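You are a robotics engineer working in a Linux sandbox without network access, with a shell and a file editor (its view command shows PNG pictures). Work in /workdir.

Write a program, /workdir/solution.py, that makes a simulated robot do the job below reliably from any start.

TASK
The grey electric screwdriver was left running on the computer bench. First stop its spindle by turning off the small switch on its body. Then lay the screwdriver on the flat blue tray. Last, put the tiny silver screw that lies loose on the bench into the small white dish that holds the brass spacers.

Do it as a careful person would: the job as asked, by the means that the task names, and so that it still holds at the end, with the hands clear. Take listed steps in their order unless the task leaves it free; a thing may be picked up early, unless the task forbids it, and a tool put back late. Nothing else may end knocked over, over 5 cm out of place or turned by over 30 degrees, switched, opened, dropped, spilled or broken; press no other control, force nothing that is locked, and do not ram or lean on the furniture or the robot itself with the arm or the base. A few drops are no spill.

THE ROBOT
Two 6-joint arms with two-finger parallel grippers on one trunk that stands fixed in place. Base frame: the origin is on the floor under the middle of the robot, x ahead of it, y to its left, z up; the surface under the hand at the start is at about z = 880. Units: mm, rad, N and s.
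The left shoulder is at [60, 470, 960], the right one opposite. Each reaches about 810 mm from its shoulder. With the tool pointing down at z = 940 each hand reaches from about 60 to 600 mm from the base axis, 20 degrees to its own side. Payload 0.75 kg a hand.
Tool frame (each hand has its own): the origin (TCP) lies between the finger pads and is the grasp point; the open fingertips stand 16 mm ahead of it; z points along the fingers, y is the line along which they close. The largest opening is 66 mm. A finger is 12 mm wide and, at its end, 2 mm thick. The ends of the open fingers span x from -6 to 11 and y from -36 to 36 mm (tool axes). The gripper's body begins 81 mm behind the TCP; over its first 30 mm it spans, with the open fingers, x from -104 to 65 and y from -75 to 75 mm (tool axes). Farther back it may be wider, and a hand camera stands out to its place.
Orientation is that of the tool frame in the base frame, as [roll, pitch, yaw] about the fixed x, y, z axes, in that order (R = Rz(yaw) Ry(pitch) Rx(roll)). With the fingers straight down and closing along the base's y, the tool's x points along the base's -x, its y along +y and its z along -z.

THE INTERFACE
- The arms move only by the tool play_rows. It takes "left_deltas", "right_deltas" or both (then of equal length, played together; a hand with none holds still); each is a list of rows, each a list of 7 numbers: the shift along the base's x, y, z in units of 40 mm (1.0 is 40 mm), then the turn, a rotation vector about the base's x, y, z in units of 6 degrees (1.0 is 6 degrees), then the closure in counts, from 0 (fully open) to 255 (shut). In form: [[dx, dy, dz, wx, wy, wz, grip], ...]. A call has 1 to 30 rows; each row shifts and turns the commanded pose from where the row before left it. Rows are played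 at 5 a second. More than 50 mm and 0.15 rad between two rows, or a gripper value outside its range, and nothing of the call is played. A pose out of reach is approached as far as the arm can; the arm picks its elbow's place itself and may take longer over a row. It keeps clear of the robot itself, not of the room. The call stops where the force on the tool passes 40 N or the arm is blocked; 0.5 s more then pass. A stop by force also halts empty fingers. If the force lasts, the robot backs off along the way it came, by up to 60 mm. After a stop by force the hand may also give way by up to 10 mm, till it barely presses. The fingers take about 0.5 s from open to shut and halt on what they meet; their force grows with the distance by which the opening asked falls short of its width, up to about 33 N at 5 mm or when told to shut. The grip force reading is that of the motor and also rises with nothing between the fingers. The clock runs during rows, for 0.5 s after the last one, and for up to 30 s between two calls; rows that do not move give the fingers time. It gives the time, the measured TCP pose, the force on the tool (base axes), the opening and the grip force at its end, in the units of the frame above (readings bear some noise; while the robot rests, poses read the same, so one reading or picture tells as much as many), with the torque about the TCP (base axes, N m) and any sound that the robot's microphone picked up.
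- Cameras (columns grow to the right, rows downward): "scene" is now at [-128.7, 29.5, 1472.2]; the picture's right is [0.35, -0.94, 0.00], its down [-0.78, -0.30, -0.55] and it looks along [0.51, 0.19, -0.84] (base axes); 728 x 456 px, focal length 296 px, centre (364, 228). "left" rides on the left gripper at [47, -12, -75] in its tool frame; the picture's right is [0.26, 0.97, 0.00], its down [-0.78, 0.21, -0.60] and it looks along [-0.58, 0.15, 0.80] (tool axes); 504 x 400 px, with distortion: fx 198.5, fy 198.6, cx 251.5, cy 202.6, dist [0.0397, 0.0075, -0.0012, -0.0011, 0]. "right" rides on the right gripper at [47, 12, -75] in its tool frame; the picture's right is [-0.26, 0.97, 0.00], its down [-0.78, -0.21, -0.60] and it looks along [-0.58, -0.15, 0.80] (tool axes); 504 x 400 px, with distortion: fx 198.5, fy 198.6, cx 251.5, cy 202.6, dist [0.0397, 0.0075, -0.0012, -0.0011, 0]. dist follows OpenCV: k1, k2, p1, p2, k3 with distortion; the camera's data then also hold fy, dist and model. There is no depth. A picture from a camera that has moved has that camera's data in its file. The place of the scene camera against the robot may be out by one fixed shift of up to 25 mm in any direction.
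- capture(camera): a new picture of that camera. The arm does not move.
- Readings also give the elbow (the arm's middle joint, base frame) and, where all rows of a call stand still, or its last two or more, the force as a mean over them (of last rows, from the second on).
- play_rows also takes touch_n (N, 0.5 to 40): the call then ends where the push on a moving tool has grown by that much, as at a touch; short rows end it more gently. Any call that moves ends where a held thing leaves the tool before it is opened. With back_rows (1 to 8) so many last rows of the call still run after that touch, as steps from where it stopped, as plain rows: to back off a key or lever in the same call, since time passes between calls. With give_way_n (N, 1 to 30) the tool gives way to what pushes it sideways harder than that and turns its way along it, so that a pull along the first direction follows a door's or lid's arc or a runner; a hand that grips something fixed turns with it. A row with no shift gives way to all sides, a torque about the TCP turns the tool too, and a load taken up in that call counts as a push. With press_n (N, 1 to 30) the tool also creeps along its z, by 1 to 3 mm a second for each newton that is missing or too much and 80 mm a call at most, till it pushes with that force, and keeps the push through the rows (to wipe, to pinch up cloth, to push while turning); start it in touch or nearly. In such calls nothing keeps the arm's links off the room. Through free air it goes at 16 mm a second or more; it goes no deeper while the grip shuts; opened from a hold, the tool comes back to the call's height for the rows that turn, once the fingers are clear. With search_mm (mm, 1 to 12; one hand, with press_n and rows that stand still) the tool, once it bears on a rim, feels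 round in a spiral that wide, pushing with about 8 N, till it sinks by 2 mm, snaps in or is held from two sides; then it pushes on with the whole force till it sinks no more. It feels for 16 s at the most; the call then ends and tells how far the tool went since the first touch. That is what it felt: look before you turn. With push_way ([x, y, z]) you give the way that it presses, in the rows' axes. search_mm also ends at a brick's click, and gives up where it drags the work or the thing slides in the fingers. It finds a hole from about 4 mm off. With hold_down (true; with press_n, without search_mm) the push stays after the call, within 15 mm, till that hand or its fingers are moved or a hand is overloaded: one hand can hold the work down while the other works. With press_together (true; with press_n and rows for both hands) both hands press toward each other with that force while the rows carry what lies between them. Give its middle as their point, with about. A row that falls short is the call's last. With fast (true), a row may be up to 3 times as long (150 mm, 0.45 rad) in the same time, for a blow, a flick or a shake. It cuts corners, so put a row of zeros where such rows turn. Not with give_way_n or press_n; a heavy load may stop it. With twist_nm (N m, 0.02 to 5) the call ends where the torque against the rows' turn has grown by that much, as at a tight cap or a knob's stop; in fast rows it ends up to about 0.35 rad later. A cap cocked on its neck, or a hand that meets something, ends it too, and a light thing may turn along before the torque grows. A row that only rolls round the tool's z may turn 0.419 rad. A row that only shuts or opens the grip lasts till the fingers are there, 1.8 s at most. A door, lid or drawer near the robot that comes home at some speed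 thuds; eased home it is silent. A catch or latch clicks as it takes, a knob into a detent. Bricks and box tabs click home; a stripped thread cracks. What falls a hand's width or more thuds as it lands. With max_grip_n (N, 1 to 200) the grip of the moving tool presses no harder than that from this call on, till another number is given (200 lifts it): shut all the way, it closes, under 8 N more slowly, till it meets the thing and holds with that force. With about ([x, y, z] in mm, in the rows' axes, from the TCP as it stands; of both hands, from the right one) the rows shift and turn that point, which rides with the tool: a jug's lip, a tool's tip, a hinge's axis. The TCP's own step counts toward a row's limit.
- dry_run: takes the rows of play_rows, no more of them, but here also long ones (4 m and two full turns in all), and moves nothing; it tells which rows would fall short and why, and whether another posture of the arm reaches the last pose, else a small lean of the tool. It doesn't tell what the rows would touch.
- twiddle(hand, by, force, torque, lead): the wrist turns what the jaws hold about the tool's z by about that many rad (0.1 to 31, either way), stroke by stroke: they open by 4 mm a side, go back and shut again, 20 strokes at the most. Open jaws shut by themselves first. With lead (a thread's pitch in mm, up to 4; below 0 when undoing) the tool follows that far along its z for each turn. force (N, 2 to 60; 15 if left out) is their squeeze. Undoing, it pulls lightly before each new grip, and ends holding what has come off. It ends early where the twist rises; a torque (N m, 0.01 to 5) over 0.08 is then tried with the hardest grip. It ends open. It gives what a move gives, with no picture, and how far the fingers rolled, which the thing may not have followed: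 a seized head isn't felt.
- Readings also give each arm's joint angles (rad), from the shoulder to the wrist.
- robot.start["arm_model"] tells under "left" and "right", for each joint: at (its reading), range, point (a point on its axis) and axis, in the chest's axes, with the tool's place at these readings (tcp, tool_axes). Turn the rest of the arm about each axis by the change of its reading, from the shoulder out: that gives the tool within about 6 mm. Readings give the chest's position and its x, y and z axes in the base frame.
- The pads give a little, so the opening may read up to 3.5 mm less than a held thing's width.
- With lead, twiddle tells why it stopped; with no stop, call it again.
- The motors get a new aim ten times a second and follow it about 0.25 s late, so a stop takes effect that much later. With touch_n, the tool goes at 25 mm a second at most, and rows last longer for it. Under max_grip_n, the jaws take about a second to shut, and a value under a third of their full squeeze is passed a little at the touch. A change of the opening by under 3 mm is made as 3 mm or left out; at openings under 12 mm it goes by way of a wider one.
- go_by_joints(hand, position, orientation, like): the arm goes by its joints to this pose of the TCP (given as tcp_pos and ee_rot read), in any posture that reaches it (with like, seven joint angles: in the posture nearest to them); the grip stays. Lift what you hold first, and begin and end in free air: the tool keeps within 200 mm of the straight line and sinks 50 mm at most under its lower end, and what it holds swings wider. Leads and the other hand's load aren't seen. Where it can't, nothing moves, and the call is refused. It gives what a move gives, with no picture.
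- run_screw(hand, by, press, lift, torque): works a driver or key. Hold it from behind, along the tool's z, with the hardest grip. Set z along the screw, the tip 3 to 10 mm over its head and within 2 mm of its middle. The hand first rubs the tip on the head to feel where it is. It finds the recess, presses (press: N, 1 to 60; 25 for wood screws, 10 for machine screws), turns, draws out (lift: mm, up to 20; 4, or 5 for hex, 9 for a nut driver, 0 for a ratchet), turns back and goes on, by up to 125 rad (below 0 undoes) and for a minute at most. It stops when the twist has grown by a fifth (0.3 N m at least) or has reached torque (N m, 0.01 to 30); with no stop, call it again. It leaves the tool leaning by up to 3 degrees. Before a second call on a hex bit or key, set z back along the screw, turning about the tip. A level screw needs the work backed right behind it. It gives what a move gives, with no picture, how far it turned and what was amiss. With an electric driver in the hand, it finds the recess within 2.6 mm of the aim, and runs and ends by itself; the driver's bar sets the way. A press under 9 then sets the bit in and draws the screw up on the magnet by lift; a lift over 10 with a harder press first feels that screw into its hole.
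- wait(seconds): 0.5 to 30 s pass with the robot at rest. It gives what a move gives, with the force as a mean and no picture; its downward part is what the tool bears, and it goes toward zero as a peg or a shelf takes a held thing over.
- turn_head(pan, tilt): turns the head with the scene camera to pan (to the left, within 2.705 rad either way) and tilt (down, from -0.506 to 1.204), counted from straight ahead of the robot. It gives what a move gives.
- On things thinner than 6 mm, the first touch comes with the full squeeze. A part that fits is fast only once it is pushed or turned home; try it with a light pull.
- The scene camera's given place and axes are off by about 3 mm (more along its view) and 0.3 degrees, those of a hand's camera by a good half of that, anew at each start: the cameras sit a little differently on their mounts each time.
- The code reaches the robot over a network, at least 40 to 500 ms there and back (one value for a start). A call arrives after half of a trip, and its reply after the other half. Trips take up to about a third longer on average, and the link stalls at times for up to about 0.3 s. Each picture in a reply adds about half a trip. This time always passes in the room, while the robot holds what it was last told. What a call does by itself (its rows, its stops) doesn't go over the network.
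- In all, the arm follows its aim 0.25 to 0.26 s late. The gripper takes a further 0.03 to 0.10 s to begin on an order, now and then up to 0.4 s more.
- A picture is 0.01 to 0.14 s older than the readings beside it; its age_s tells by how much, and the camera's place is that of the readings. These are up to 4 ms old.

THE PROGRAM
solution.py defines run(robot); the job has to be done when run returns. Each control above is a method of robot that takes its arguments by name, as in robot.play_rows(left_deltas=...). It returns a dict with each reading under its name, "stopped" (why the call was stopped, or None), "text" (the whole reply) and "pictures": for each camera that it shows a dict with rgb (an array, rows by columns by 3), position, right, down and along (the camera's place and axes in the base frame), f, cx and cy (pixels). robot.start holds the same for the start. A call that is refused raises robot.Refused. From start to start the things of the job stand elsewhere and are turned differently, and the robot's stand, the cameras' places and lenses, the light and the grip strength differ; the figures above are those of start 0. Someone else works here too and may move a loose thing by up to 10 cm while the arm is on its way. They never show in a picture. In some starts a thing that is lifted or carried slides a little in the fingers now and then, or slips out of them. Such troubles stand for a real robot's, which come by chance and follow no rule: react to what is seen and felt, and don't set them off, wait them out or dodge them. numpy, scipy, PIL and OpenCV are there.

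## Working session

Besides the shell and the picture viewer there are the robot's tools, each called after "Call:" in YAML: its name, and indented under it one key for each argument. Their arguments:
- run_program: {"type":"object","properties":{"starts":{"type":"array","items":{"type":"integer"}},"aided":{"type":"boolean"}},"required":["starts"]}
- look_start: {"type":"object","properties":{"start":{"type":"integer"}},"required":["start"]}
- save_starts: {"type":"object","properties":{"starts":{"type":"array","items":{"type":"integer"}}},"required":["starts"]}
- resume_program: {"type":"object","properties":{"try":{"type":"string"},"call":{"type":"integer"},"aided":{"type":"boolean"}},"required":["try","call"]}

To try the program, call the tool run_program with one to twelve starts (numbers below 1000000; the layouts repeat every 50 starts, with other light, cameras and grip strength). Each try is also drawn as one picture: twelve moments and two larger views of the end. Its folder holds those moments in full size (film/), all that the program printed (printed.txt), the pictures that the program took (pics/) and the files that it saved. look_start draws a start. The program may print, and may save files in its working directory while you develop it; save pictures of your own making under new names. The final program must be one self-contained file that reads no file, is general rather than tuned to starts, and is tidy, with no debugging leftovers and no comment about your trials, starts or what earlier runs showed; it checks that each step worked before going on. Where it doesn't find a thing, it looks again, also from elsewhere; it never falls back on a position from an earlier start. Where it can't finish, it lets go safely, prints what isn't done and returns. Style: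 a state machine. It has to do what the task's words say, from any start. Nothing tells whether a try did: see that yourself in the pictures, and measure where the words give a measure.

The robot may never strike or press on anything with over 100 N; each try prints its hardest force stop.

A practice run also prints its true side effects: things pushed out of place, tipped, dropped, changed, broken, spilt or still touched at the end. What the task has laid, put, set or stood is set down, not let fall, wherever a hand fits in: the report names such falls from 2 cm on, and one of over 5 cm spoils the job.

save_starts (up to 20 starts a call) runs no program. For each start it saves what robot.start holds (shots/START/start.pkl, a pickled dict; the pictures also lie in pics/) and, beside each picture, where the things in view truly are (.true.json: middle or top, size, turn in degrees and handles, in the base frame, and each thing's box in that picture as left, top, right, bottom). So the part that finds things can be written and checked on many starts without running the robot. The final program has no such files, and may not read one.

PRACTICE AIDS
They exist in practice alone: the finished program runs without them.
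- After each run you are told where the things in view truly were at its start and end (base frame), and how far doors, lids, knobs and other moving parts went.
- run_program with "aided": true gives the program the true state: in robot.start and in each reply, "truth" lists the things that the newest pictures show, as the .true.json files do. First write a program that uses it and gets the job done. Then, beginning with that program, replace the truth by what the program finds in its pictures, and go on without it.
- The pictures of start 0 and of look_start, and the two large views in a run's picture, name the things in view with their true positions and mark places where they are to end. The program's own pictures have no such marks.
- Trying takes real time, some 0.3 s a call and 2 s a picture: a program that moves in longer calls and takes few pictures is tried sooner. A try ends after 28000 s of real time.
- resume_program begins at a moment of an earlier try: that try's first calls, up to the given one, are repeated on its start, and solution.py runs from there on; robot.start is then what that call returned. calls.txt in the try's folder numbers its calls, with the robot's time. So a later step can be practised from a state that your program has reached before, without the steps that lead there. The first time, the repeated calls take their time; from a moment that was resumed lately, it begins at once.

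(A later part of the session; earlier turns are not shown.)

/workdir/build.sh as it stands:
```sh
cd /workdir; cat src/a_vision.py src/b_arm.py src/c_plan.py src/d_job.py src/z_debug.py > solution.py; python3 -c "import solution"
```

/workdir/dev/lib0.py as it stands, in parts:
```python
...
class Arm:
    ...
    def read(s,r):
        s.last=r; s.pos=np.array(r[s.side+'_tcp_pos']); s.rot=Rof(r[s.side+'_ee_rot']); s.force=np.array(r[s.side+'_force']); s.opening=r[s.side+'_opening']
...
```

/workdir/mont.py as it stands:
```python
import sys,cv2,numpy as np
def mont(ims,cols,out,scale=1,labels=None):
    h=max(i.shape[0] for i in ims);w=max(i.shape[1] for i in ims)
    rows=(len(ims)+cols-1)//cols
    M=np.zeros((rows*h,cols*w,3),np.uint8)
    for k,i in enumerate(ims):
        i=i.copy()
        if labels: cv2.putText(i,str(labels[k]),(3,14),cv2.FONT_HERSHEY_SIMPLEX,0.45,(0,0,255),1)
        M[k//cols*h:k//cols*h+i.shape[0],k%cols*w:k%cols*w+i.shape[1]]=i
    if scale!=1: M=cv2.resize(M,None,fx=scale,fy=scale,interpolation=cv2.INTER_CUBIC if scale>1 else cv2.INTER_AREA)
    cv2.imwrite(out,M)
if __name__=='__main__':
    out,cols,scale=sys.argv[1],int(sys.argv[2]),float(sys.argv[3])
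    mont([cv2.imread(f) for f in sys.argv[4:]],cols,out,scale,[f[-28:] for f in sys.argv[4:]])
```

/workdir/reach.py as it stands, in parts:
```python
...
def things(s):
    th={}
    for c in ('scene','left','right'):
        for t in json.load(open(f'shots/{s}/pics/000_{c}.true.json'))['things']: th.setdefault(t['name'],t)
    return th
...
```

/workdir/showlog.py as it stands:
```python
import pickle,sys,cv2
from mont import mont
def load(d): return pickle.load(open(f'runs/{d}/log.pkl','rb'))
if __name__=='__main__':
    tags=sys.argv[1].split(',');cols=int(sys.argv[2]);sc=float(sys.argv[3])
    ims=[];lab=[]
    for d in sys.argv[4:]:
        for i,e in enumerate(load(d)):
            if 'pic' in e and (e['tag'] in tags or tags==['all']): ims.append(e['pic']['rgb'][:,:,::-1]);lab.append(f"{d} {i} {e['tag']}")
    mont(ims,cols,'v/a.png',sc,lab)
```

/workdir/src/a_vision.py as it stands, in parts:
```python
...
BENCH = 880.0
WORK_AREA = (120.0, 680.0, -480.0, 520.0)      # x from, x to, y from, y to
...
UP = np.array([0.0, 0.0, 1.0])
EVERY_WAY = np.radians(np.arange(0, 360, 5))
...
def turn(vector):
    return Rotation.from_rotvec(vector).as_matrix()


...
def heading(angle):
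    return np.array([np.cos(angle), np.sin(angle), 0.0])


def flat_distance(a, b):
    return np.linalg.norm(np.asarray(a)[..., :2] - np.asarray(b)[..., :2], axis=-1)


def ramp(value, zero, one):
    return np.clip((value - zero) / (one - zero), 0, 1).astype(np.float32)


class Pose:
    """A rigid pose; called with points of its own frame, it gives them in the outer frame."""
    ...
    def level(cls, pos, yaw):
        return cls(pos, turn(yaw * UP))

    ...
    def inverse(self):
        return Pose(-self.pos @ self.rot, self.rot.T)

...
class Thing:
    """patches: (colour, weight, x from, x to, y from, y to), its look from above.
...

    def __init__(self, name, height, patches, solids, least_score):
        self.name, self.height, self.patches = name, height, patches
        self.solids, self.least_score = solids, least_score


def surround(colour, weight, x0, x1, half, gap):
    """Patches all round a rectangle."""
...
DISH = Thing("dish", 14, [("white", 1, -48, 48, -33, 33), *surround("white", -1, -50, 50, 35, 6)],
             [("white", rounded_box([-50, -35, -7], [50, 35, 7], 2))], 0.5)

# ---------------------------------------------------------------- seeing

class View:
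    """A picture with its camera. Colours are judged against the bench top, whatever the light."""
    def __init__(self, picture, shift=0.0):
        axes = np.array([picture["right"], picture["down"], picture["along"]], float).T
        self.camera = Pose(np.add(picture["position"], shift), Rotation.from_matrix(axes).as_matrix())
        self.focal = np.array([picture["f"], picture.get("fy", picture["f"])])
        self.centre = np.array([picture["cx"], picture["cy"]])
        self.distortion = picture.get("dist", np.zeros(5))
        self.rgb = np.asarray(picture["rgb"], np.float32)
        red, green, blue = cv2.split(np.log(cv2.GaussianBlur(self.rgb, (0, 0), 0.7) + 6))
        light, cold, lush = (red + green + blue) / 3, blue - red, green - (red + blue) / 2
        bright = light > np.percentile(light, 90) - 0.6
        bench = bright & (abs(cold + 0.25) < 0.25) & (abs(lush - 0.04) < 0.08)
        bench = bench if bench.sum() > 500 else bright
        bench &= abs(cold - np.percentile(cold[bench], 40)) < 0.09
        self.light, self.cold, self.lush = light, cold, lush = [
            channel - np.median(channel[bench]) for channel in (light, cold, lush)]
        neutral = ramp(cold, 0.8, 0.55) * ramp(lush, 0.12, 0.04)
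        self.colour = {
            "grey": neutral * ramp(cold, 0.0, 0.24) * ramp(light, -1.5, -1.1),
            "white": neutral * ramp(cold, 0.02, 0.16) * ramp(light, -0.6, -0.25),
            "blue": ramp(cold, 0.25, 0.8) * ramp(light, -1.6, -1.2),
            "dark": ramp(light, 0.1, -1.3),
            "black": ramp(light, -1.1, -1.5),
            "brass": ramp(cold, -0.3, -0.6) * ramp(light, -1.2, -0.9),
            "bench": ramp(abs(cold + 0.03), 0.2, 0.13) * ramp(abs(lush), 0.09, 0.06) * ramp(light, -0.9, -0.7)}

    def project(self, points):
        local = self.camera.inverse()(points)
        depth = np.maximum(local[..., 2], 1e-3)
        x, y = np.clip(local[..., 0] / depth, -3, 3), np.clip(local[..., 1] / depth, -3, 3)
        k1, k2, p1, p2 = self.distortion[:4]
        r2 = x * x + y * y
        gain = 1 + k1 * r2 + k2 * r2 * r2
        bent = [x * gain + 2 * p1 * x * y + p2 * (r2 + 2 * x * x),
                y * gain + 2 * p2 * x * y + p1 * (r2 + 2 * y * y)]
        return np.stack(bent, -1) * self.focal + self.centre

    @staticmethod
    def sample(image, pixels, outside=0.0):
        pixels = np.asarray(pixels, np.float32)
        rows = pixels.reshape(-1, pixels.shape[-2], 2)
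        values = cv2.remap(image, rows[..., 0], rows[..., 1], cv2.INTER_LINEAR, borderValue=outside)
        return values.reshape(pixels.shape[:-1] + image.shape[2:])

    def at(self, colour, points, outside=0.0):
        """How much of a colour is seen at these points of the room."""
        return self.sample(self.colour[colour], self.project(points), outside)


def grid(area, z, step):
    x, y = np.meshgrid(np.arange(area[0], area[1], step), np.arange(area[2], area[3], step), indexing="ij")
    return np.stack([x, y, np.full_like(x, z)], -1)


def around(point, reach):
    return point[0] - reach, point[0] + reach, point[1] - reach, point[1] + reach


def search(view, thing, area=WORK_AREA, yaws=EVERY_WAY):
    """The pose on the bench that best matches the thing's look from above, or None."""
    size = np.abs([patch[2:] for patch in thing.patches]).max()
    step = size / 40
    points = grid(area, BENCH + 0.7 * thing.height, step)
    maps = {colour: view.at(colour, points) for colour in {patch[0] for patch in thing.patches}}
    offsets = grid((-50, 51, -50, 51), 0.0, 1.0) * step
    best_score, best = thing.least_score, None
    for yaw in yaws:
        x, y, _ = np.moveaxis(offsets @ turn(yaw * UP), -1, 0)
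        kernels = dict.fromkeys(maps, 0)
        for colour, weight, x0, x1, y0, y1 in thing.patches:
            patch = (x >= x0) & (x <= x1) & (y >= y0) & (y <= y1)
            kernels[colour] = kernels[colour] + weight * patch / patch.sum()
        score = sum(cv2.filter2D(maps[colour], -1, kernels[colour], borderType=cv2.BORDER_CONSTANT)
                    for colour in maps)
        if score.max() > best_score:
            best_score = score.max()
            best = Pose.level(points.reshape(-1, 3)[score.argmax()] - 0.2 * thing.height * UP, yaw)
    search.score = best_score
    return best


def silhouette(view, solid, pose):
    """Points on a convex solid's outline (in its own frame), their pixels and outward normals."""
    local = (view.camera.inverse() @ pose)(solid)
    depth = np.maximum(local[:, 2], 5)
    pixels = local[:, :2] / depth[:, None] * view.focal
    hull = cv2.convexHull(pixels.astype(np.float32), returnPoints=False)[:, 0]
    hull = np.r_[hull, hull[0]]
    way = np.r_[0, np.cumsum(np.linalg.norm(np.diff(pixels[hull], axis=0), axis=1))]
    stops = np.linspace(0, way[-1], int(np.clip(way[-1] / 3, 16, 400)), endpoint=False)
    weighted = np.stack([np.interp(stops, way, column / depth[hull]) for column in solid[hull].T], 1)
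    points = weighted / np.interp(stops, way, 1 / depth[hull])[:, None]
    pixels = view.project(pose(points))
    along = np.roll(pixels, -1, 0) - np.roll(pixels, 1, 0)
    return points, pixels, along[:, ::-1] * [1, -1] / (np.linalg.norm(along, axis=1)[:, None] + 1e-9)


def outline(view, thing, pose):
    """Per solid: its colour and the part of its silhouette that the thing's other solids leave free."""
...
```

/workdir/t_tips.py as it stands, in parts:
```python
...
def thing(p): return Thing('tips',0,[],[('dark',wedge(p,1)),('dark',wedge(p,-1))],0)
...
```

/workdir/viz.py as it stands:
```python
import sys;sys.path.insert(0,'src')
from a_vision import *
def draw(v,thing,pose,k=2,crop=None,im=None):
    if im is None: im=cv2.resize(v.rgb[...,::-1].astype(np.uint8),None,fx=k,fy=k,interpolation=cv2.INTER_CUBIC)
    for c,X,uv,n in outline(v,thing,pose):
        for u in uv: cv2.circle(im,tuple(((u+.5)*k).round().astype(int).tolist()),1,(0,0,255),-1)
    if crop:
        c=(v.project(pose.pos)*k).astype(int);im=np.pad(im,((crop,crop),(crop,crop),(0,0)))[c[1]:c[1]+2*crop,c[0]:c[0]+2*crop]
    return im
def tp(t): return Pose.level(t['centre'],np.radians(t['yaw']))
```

View /workdir/v/a.png

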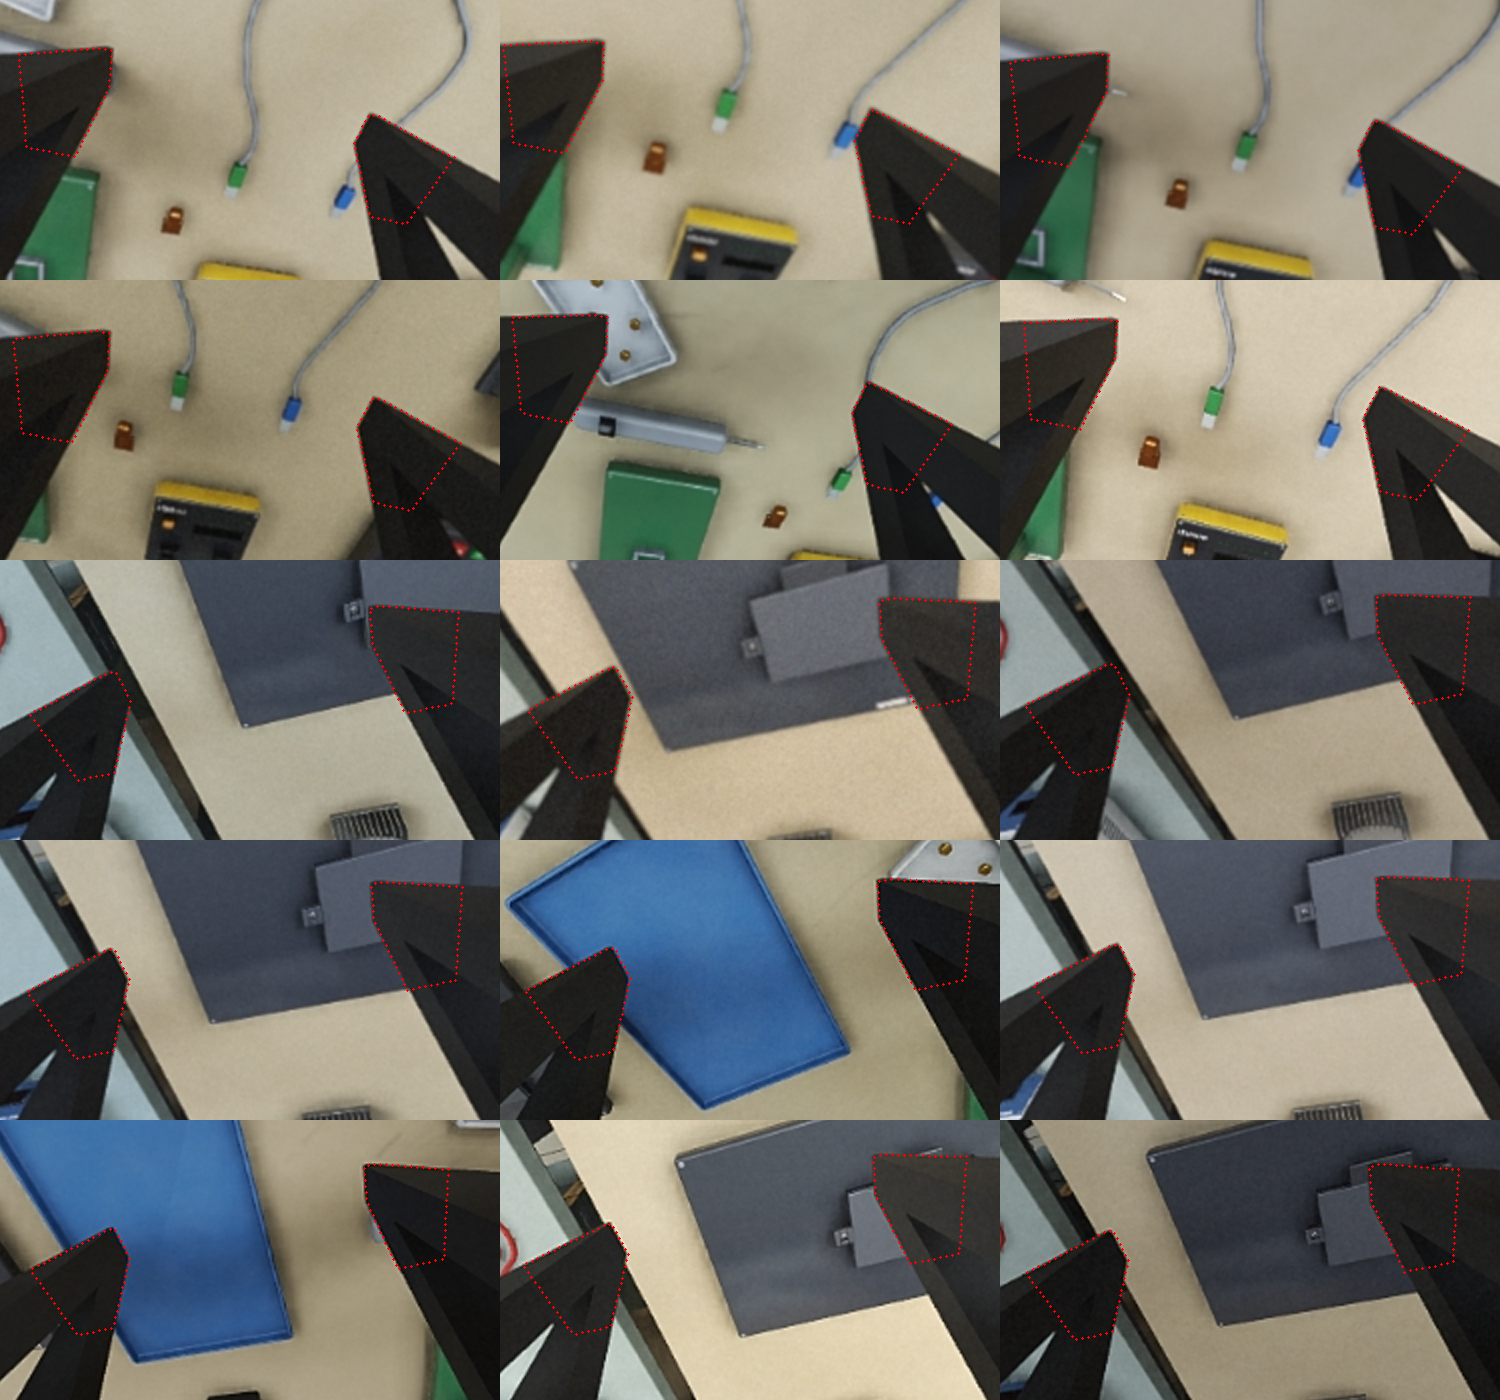

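```bash
cd /workdir; python3 - <<'E'
s=open('src/a_vision.py').read()
old=s[s.index('def search('):s.index('def silhouette(')]
new='''def search(view, thing, area=WORK_AREA, yaws=EVERY_WAY, floor=BENCH, step=None, avoid=()):
    """The pose on the floor that best matches the thing's look from above, or None."""
    size = np.abs([patch[2:] for patch in thing.patches]).max()
    step = step or size / 40
    points = grid(area, floor + 0.7 * thing.height, step)
    maps = {colour: view.at(colour, points) for colour in {patch[0] for patch in thing.patches}}
    allowed = np.ones(points.shape[:2], bool)
    for place, radius in avoid:
        allowed &= flat_distance(points, place) > radius
    half = int(1.25 * size / step)
    offsets = grid((-half, half + 1, -half, half + 1), 0.0, 1.0) * step
    best_score, best = thing.least_score, None
    for yaw in yaws:
        x, y, _ = np.moveaxis(offsets @ turn(yaw * UP), -1, 0)
        kernels = dict.fromkeys(maps, 0)
        for colour, weight, x0, x1, y0, y1 in thing.patches:
            patch = (x >= x0) & (x <= x1) & (y >= y0) & (y <= y1)
            kernels[colour] = kernels[colour] + weight * patch / patch.sum()
        score = allowed * sum(cv2.filter2D(maps[colour], -1, kernels[colour], borderType=cv2.BORDER_CONSTANT)
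                              for colour in maps)
        if score.max() > best_score:
            best_score = score.max()
            best = Pose.level(points.reshape(-1, 3)[score.argmax()] - 0.2 * thing.height * UP, yaw)
    search.score = best_score
    return best


'''
s=s.replace(old,new)
s=s.replace('''* ramp(light, -0.9, -0.7)}
''','''* ramp(light, -0.9, -0.7)}
        window = int(np.clip(13 * self.focal[0] / (self.camera.pos[2] - BENCH), 6, 30)) * 2 + 1
        lighter, colder = (channel - self.background(channel, window) for channel in (light, cold))
        _, labels, stats, _ = cv2.connectedComponentsWithStats((light < -1.0).astype(np.uint8))
        robot = (labels > 0) & (stats[labels, cv2.CC_STAT_AREA] > 1500)
        speck = ramp(np.hypot(lighter / 0.14, colder / 0.06), 0.7, 2.0)
        self.colour["robot"] = cv2.dilate(robot.astype(np.float32), np.ones((7, 7)))
        self.colour["speck"] = speck = speck * (1 - self.colour["robot"])
        self.colour["steel"] = speck * ramp(colder, -0.08, 0.02) * ramp(cold, 0.7, 0.5) * ramp(abs(lush), 0.2, 0.12)

    @staticmethod
    def background(channel, window):
        return cv2.medianBlur(np.clip(channel * 100 + 150.5, 0, 255).astype(np.uint8), window) / np.float32(100) - 1.5
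''')
s=s.replace('''

# ---------------------------------------------------------------- seeing''','''SCREW = Thing("screw", 4, [("steel", 1, -9, 9, -2, 2),
                           ("speck", -0.6, 13, 32, -3, 3), ("speck", -0.6, -32, -13, -3, 3),
                           ("speck", -0.5, -10, 10, 7, 13), ("speck", -0.5, -10, 10, -13, -7),
                           *surround("bench", 0.8, -10, 10, 4, 3)], [], 1.05)
FINGER = np.array([[x, 33 + y, 16] for x in (-1.5, 8.1) for y in (0.2, 2.4)]
                  + [[x, 33 + y, -8] for x in (-6.3, 13.7) for y in (0.6, 9.4)])
OPEN_FINGERS = Thing("fingers", 0, [], [("dark", FINGER), ("dark", FINGER * [1, -1, 1])], 0)
TIP = np.array([3.3, 0.0, 16.0])                # the middle between the fingertips, in the tool's frame


# ---------------------------------------------------------------- seeing''')
open('src/a_vision.py','w').write(s)
E
cat > t_screw.py <<'E'
from viz import *
import pickle,time
from reach import things
from showlog import load
from mont import mont
np.set_printoptions(precision=1,suppress=True,linewidth=200)
SCREW.least_score=0.5
for s in range(40):
    st=pickle.load(open(f'shots/{s}/start.pkl','rb'));v=View(st['pictures']['scene']);th=things(s)
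    if 'hex screw' not in th: continue
    p=search(v,DISH);sh=p.pos-th['parts dish']['centre'];c=th['hex screw']['centre']+sh
    av=[];o='%2d'%s;t0=time.time()
    for k in range(3):
        q=search(v,SCREW,(180,540,-150,520),EVERY_WAY[:36:3],step=1.3,avoid=av)
        if not q: break
        d=flat_distance(q.pos,c);o+=' %.2f%s'%(search.score,'*' if d<12 else str(q.pos[:2].round()));av.append((q.pos,25))
    print(o,end=' | ' if s%2==0 else '\n')
print()
ims=[]
for d in ('005_start1','005_start3','005_start4','005_start12'):
    for i,e in enumerate(load(d)):
        if e['tag'] not in('screw','survey'): continue
        t=[t for t in e['truth'] if t['name']=='hex screw'];v=View(e['pic'])
        if not t: continue
        c=np.array(t[0]['centre']);q=search(v,SCREW,around(c,130),EVERY_WAY[:36:2]);sc=search.score
        q2=search(v,SCREW,around(c,130),EVERY_WAY[:36:2],avoid=[(q.pos,20)]);print(d,i,e['tag'],'%.2f'%sc,q.pos-c,(np.degrees(q.yaw)-t[0]['yaw']+90)%180-90,'next %.2f'%search.score)
        G=v.project(grid(around(q.pos,35),883,0.4))
        ims.append(np.hstack([v.sample(v.rgb,G)[...,::-1],np.stack([v.sample(v.colour[k],G)*255 for k in('bench','steel','speck')],-1)]).astype(np.uint8))
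mont(ims,4,'v/a.png')
E
python3 t_screw.py
```

```text
 0 1.53[356. 404.] 1.51[232. 499.] 1.51[266. 413.] |  1 1.58[371. 312.] 1.55[274. 461.] 1.54[240. 405.]
 2 1.61[259. 486.] 1.56[328. 501.] 1.56[384. 352.] |  3 1.62[278. 479.] 1.59* 1.57[242. 409.]
 4 1.60* 1.53[436. 370.] 1.53[297. 484.] |  5 1.60[242. 487.] 1.58[222. 443.] 1.58[349. 353.]
 6 1.63[361. 310.] 1.61[249. 442.] 1.61[228. 390.] |  7 1.62[404. 406.] 1.58[279. 491.] 1.56[310. 419.]
 8 1.61* 1.58[326. 495.] 1.57[400. 336.] |  9 1.63[352. 358.] 1.61[249. 495.] 1.59[227. 447.]
10 1.58[362. 361.] 1.57[255. 496.] 1.57[236. 451.] | 11 1.55[414. 397.] 1.50* 1.45[297. 417.]
12 1.60[307. 334.] 1.59[447. 205.] 1.56[404. 184.] | 13 1.55[249. 494.] 1.54[354. 360.] 1.53[228. 438.]
14 1.54[289. 430.] 1.53[432. 400.] 1.45[318. 395.] | 15 1.60[363. 287.] 1.58[254. 421.] 1.58[341. 453.]
16 1.57[267. 470.] 1.56[245. 414.] 1.54[370. 491.] | 17 1.60[393. 193.] 1.60[371. 358.] 1.60[398. 348.]
18 1.55[378. 344.] 1.55[406. 354.] 1.54[285. 481.] | 19 1.61[376. 403.] 1.61* 1.58[474. 254.]
21 1.52[421. 406.] 1.50[333. 419.] 1.48[454. 422.]
22 1.55[357. 361.] 1.55[250. 495.] 1.50[231. 452.] | 23 1.58[380. 397.] 1.54[418. 416.] 1.52[349. 386.]
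24 1.62[305. 189.] 1.60[289. 310.] 1.59[378. 341.] | 25 1.59[362. 380.] 1.58[271. 393.] 1.58[428. 406.]
26 1.59[326. 455.] 1.56[307. 434.] 1.54[436. 313.] | 27 1.73* 1.58[397. 399.] 1.56[421. 410.]
28 1.57[388. 401.] 1.54[415. 414.] 1.52[244. 479.] | 29 1.60* 1.59[396. 371.] 1.55[427. 383.]
30 1.59[246. 486.] 1.59[363. 358.] 1.57[228. 443.] | 31 1.64* 1.59[375. 400.] 1.58[331. 380.]
32 1.58[391. 369.] 1.58[362. 354.] 1.57[257. 491.] | 33 1.62[263. 495.] 1.59[246. 475.] 1.58[357. 345.]
34 1.57[270. 487.] 1.53[248. 435.] 1.53[255. 465.] | 35 1.59[353. 384.] 1.55[389. 403.] 1.54[259. 392.]
36 1.65* 1.62[254. 487.] 1.59[220. 423.] | 37 1.61[311. 456.] 1.60* 1.60[411. 308.]
38 1.64[268. 496.] 1.59[252. 477.] 1.57[350. 344.] | 39 1.73* 1.64[252. 497.] 1.59[328. 341.]

005_start1 2 survey 1.62 [66.8 26.8 -2. ] -69.0 next 1.59
005_start1 6 screw 1.64 [68.4 27.6 -2. ] -69.0 next 1.61
005_start1 7 screw 1.65 [-61.2  62.   -2. ] -19.0 next 1.63
005_start1 8 screw 1.62 [-37.2  34.   -2. ] -9.0 next 1.62
005_start3 6 screw 1.77 [-1.2 -0.4 -2. ] -86.0 next 1.65
005_start3 7 screw 1.77 [ 0.4  2.  -2. ] -86.0 next 1.55
005_start3 8 screw 1.56 [-0.4  2.  -2. ] -86.0 next 1.54
005_start4 2 survey 1.66 [105.2  79.6  -2. ] -80.0 next 1.65
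005_start4 6 screw 1.78 [-5.2 -6.8 -2. ] -90.0 next 1.63
005_start4 7 screw 1.55 [-2.8 -4.4 -2. ] -83.0 next 1.51
005_start4 8 screw 1.51 [111.6  98.   -2. ] 87.0 next 1.40
005_start12 2 survey 1.69 [73.2 75.6 -2. ] -53.0 next 1.65
005_start12 6 screw 1.75 [-0.4 -1.2 -2. ] 87.0 next 1.66
005_start12 7 screw 1.77 [ 1.2 -0.4 -1. ] 82.0 next 1.42
005_start12 8 screw 1.57 [-0.4 -0.4 -1. ] -88.0 next 1.32
```

View /workdir/v/a.png

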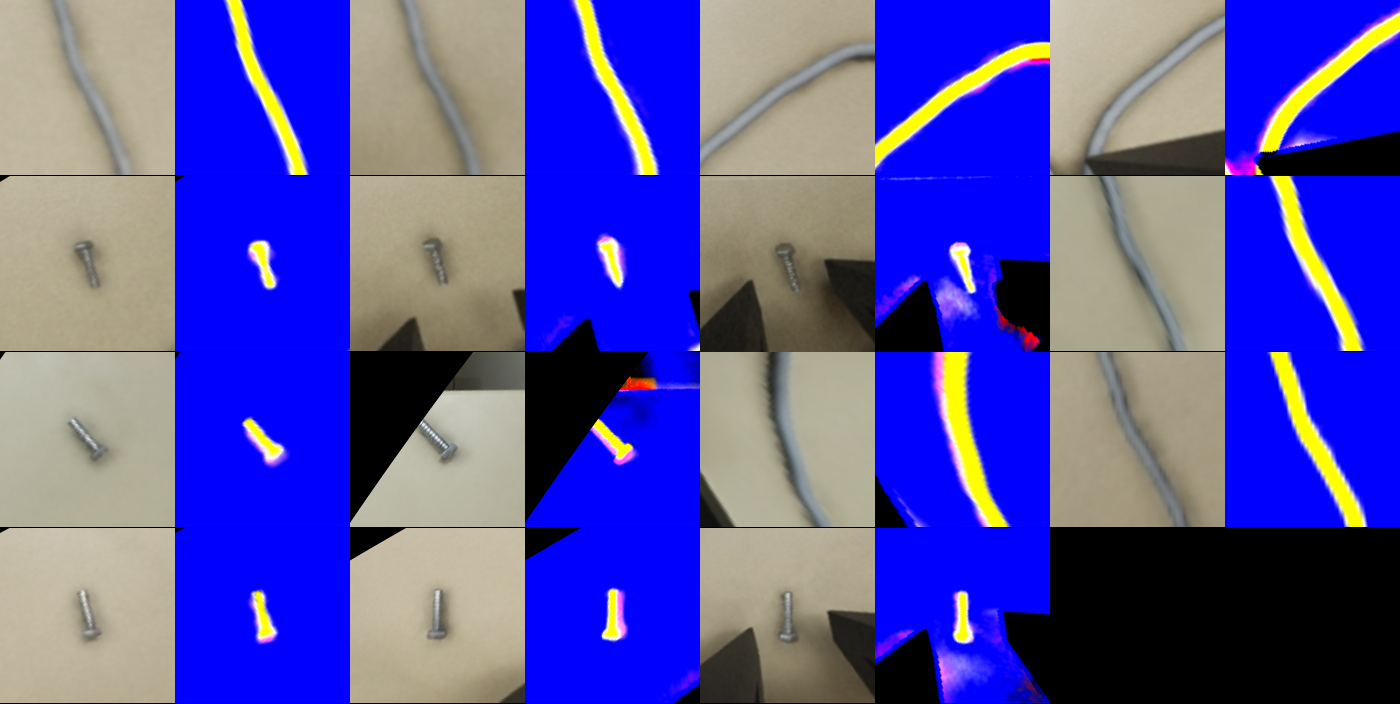

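```bash
cd /workdir; python3 - <<'E'
s=open('src/a_vision.py').read()
a=s.index('SCREW = Thing');b=s.index('FINGER = np')
s=s[:a]+s[b:]
old=s[s.index('def search('):s.index('def silhouette(')]
new='''def search(view, thing, area=WORK_AREA, yaws=EVERY_WAY):
    """The pose on the bench that best matches the thing's look from above, or None."""
    step = np.abs([patch[2:] for patch in thing.patches]).max() / 40
    points = grid(area, BENCH + 0.7 * thing.height, step)
    maps = {colour: view.at(colour, points) for colour in {patch[0] for patch in thing.patches}}
    offsets = grid((-50, 51, -50, 51), 0.0, 1.0) * step
    best_score, best = 0.5, None
    for yaw in yaws:
        x, y, _ = np.moveaxis(offsets @ turn(yaw * UP), -1, 0)
        kernels = dict.fromkeys(maps, 0)
        for colour, weight, x0, x1, y0, y1 in thing.patches:
            patch = (x >= x0) & (x <= x1) & (y >= y0) & (y <= y1)
            kernels[colour] = kernels[colour] + weight * patch / patch.sum()
        score = sum(cv2.filter2D(maps[colour], -1, kernels[colour], borderType=cv2.BORDER_CONSTANT)
                    for colour in maps)
        if score.max() > best_score:
            best_score = score.max()
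            best = Pose.level(points.reshape(-1, 3)[score.argmax()] - 0.2 * thing.height * UP, yaw)
    return best


def clutter(view, points):
    """Where these points show anything but bare bench top."""
    return (view.at("speck", points) > 0.7) | (view.at("bench", points) < 0.3)


def find_screws(view, area, floor=BENCH, step=0.6):
    """Screw-sized steel specks on the bench, likeliest first, as (score, pose with x towards the head)."""
    points = grid(area, floor + 2.5, step)
    marked, steel, bench = clutter(view, points).astype(np.uint8), view.at("steel", points), view.at("bench", points)
    half = round(17 / step)
    lengthy = np.zeros_like(marked)
    for yaw in EVERY_WAY[:36:2]:
        end = np.round(half * heading(yaw)[:2]).astype(int)
        line = cv2.line(np.zeros((2 * half + 1,) * 2, np.uint8), half - end, half + end, 1)
        lengthy |= cv2.morphologyEx(marked, cv2.MORPH_OPEN, line | line[::-1, ::-1])
    specks = marked & ~cv2.dilate(lengthy, np.ones((3, 3))) & (steel > 0.3)
    count, labels = cv2.connectedComponents(cv2.morphologyEx(specks, cv2.MORPH_CLOSE, np.ones((3, 3))))
    found = []
    for label in np.flatnonzero(np.bincount(labels.ravel()) * step ** 2 > 22)[1:]:
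        blob = points[labels == label]
        centroid = blob.mean(0)
        axis = np.linalg.svd(blob - centroid, full_matrices=False)[2][0]
        pose = Pose.level(centroid, np.arctan2(axis[1], axis[0]))
        local = pose.inverse()(blob)
        (length, width, _), middle = np.ptp(local, axis=0) + step, (local[:, 0].max() + local[:, 0].min()) / 2
        ring = abs(flat_distance(points, centroid) - 17) < 4
        score = (steel[labels == label].mean() * ramp(bench[ring].mean(), 0.3, 0.85)
                 * np.exp(-((length - 20) / 9) ** 2 - ((width - 8) / 7) ** 2))
        if score > 0.15:
            found.append((score, pose @ Pose.level([middle, 0, 0], np.pi * (middle > 0))))
    return sorted(found, key=lambda entry: -entry[0])


'''
s=s.replace(old,new)
s=s.replace(', solids, least_score):',', solids):').replace('''        self.name, self.height, self.patches = name, height, patches
        self.solids, self.least_score = solids, least_score
''','''        self.name, self.height, self.patches, self.solids = name, height, patches, solids
''').replace('], 0.5)\n','])\n').replace('[1, -1, 1])], 0)','[1, -1, 1])])')
open('src/a_vision.py','w').write(s)
E
cat > t_screw.py <<'E'
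from viz import *
import pickle,time
from reach import things
from showlog import load
from mont import mont
np.set_printoptions(precision=1,suppress=True,linewidth=200)
for s in range(40):
    st=pickle.load(open(f'shots/{s}/start.pkl','rb'));v=View(st['pictures']['scene']);th=things(s)
    if 'hex screw' not in th: continue
    p=search(v,DISH);sh=p.pos-th['parts dish']['centre'];c=th['hex screw']['centre']+sh
    o='%2d'%s;t0=time.time()
    for sc,q in find_screws(v,(160,560,-250,540),step=1.2)[:3]:
        d=flat_distance(q.pos,c);o+=' %.2f%s'%(sc,'*' if d<12 else str(q.pos[:2].round().astype(int)))
    print('%-60s'%o,end=' | ' if s%2==0 else '\n')
print(time.time()-t0)
for d in ('005_start1','005_start3','005_start4','005_start12'):
    for i,e in enumerate(load(d)):
        if e['tag'] not in('screw','survey'): continue
        t=[t for t in e['truth'] if t['name']=='hex screw'];v=View(e['pic'])
        if not t: continue
        c=np.array(t[0]['centre']);t0=time.time();F=find_screws(v,around(c,130))
        print(d,i,e['tag'],[('%.2f'%sc,q.pos-c,round((np.degrees(q.yaw)-t[0]['yaw']+180)%360-180)) for sc,q in F],'%.1f'%(time.time()-t0))
E
python3 t_screw.py
```

```text
 0 0.46[173 321]                                             |  1 0.51[177 428] 0.44[179 452] 0.30[175 519]                
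 2 0.79*                                                     |  3 0.72*                                                    
 4 0.84*                                                     |  5 0.19[357 214]                                            
 6 0.25*                                                     |  7 0.53[161 120] 0.24* 0.18[399 209]                        
 8 0.83* 0.17[171  41] 0.16[170 153]                         |  9 0.78*                                                    
10 0.25* 0.19[378 243]                                       | 11 0.66* 0.55[429 539] 0.39[181 507]                        
12 0.19* 0.17[168 450]                                       | 13 0.22*                                                    
14 0.72[162  62] 0.65[465 413] 0.45[161 270]                 | 15 0.30[175 237] 0.25[175  53]                              
16 0.19[185  91]                                             | 17 0.34[ 204 -198] 0.19[176 349]                            
18 0.20[ 208 -160]                                           | 19 0.42* 0.20[270 239] 0.18[274 256]                        
21 0.25[503 437]                                            
22 0.25[463 147]                                             | 23 0.68[445 291] 0.16[ 187 -188]                            
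24 0.51[556  98] 0.47* 0.20[178 428]                         | 25 0.64*                                                    
26 0.89[472 258] 0.67* 0.20[169  16]                         | 27 0.85*                                                    
28 0.41[184 321]                                             | 29 0.50*                                                    
30 0.54* 0.19[162 459]                                       | 31 0.74*                                                    
32                                                           | 33 0.64[368 271] 0.40[168 279]                              
34                                                           | 35 0.15*                                                    
36 0.83*                                                     | 37 0.80*                                                    
38 0.76* 0.51[177 291] 0.21[ 181 -101]                       | 39 0.87* 0.52[235 232]                                      
0.043389320373535156
005_start1 2 survey [] 0.0
005_start1 6 screw [] 0.0
005_start1 7 screw [('0.86', array([-3.7, -2.5, -1.5]), 89)] 0.0
005_start1 8 screw [('0.44', array([ 92.8, 125.2,  -1.5]), 103)] 0.0
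005_start3 6 screw [('0.92', array([-0.8,  0. , -1.5]), 92)] 0.0
005_start3 7 screw [('0.89', array([-0.5,  2. , -1.5]), 90)] 0.0
005_start3 8 screw [('0.92', array([ 1.3,  2.8, -1.5]), 91)] 0.1
005_start4 2 survey [('0.28', array([  66.2, -119.9,   -1.5]), 80)] 0.1
005_start4 6 screw [('0.89', array([-5.1, -7.3, -1.5]), 91)] 0.0
005_start4 7 screw [] 0.0
005_start4 8 screw [('0.64', array([-2.1, -1. , -1.5]), -92), ('0.30', array([27.1,  6.6, -1.5]), -101), ('0.28', array([ 8.1, 28.5, -1.5]), -63)] 0.1
005_start12 2 survey [('0.66', array([ 1.2, -2.1, -1.5]), 89)] 0.0
005_start12 6 screw [('0.89', array([-0.1, -1.4, -1.5]), 90)] 0.0
005_start12 7 screw [('0.79', array([ 1.1,  0.2, -0.5]), 80)] 0.0
005_start12 8 screw [('0.92', array([ 0.5, -0.5, -0.5]), 85), ('0.15', array([112.5,   4.2,  -0.5]), 110)] 0.1
```

```bash
cd /workdir; cat > dbg_screw.py <<'E'
from viz import *
def panel(v,c,r=45,step=0.6,floor=880,k=2):
    points=grid(around(c,r),floor+2.5,step)
    marked=clutter(v,points).astype(np.uint8);half=round(17/step);lengthy=np.zeros_like(marked)
    for yaw in EVERY_WAY[:36:2]:
        end=np.round(half*heading(yaw)[:2]).astype(int)
        line=cv2.line(np.zeros((2*half+1,)*2,np.uint8),half-end,half+end,1)
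        lengthy|=cv2.morphologyEx(marked,cv2.MORPH_OPEN,line|line[::-1,::-1])
    im=np.hstack([v.sample(v.rgb,v.project(points))[...,::-1],np.stack([lengthy*255,v.at('steel',points)*255,marked*255],-1)]).astype(np.uint8)
    return cv2.resize(im,None,fx=k*step/.6,fy=k*step/.6)
E
python3 - <<'E'
from dbg_screw import *
from showlog import load
from mont import mont
import pickle
from reach import things
ims=[]
for d,i in (('005_start1',2),('005_start1',6),('005_start1',8),('005_start4',2)):
    e=load(d)[i];t=[t for t in e['truth'] if t['name']=='hex screw'][0];ims.append(panel(View(e['pic']),t['centre'],k=1.6))
for s in (0,5,14,16,21,22,32,34):
    st=pickle.load(open(f'shots/{s}/start.pkl','rb'));v=View(st['pictures']['scene']);th=things(s)
    p=search(v,DISH);sh=p.pos-th['parts dish']['centre'];ims.append(panel(v,th['hex screw']['centre']+sh,step=1.2,k=1.6))
mont(ims,3,'v/a.png')
E
```

```text
(no output)
```

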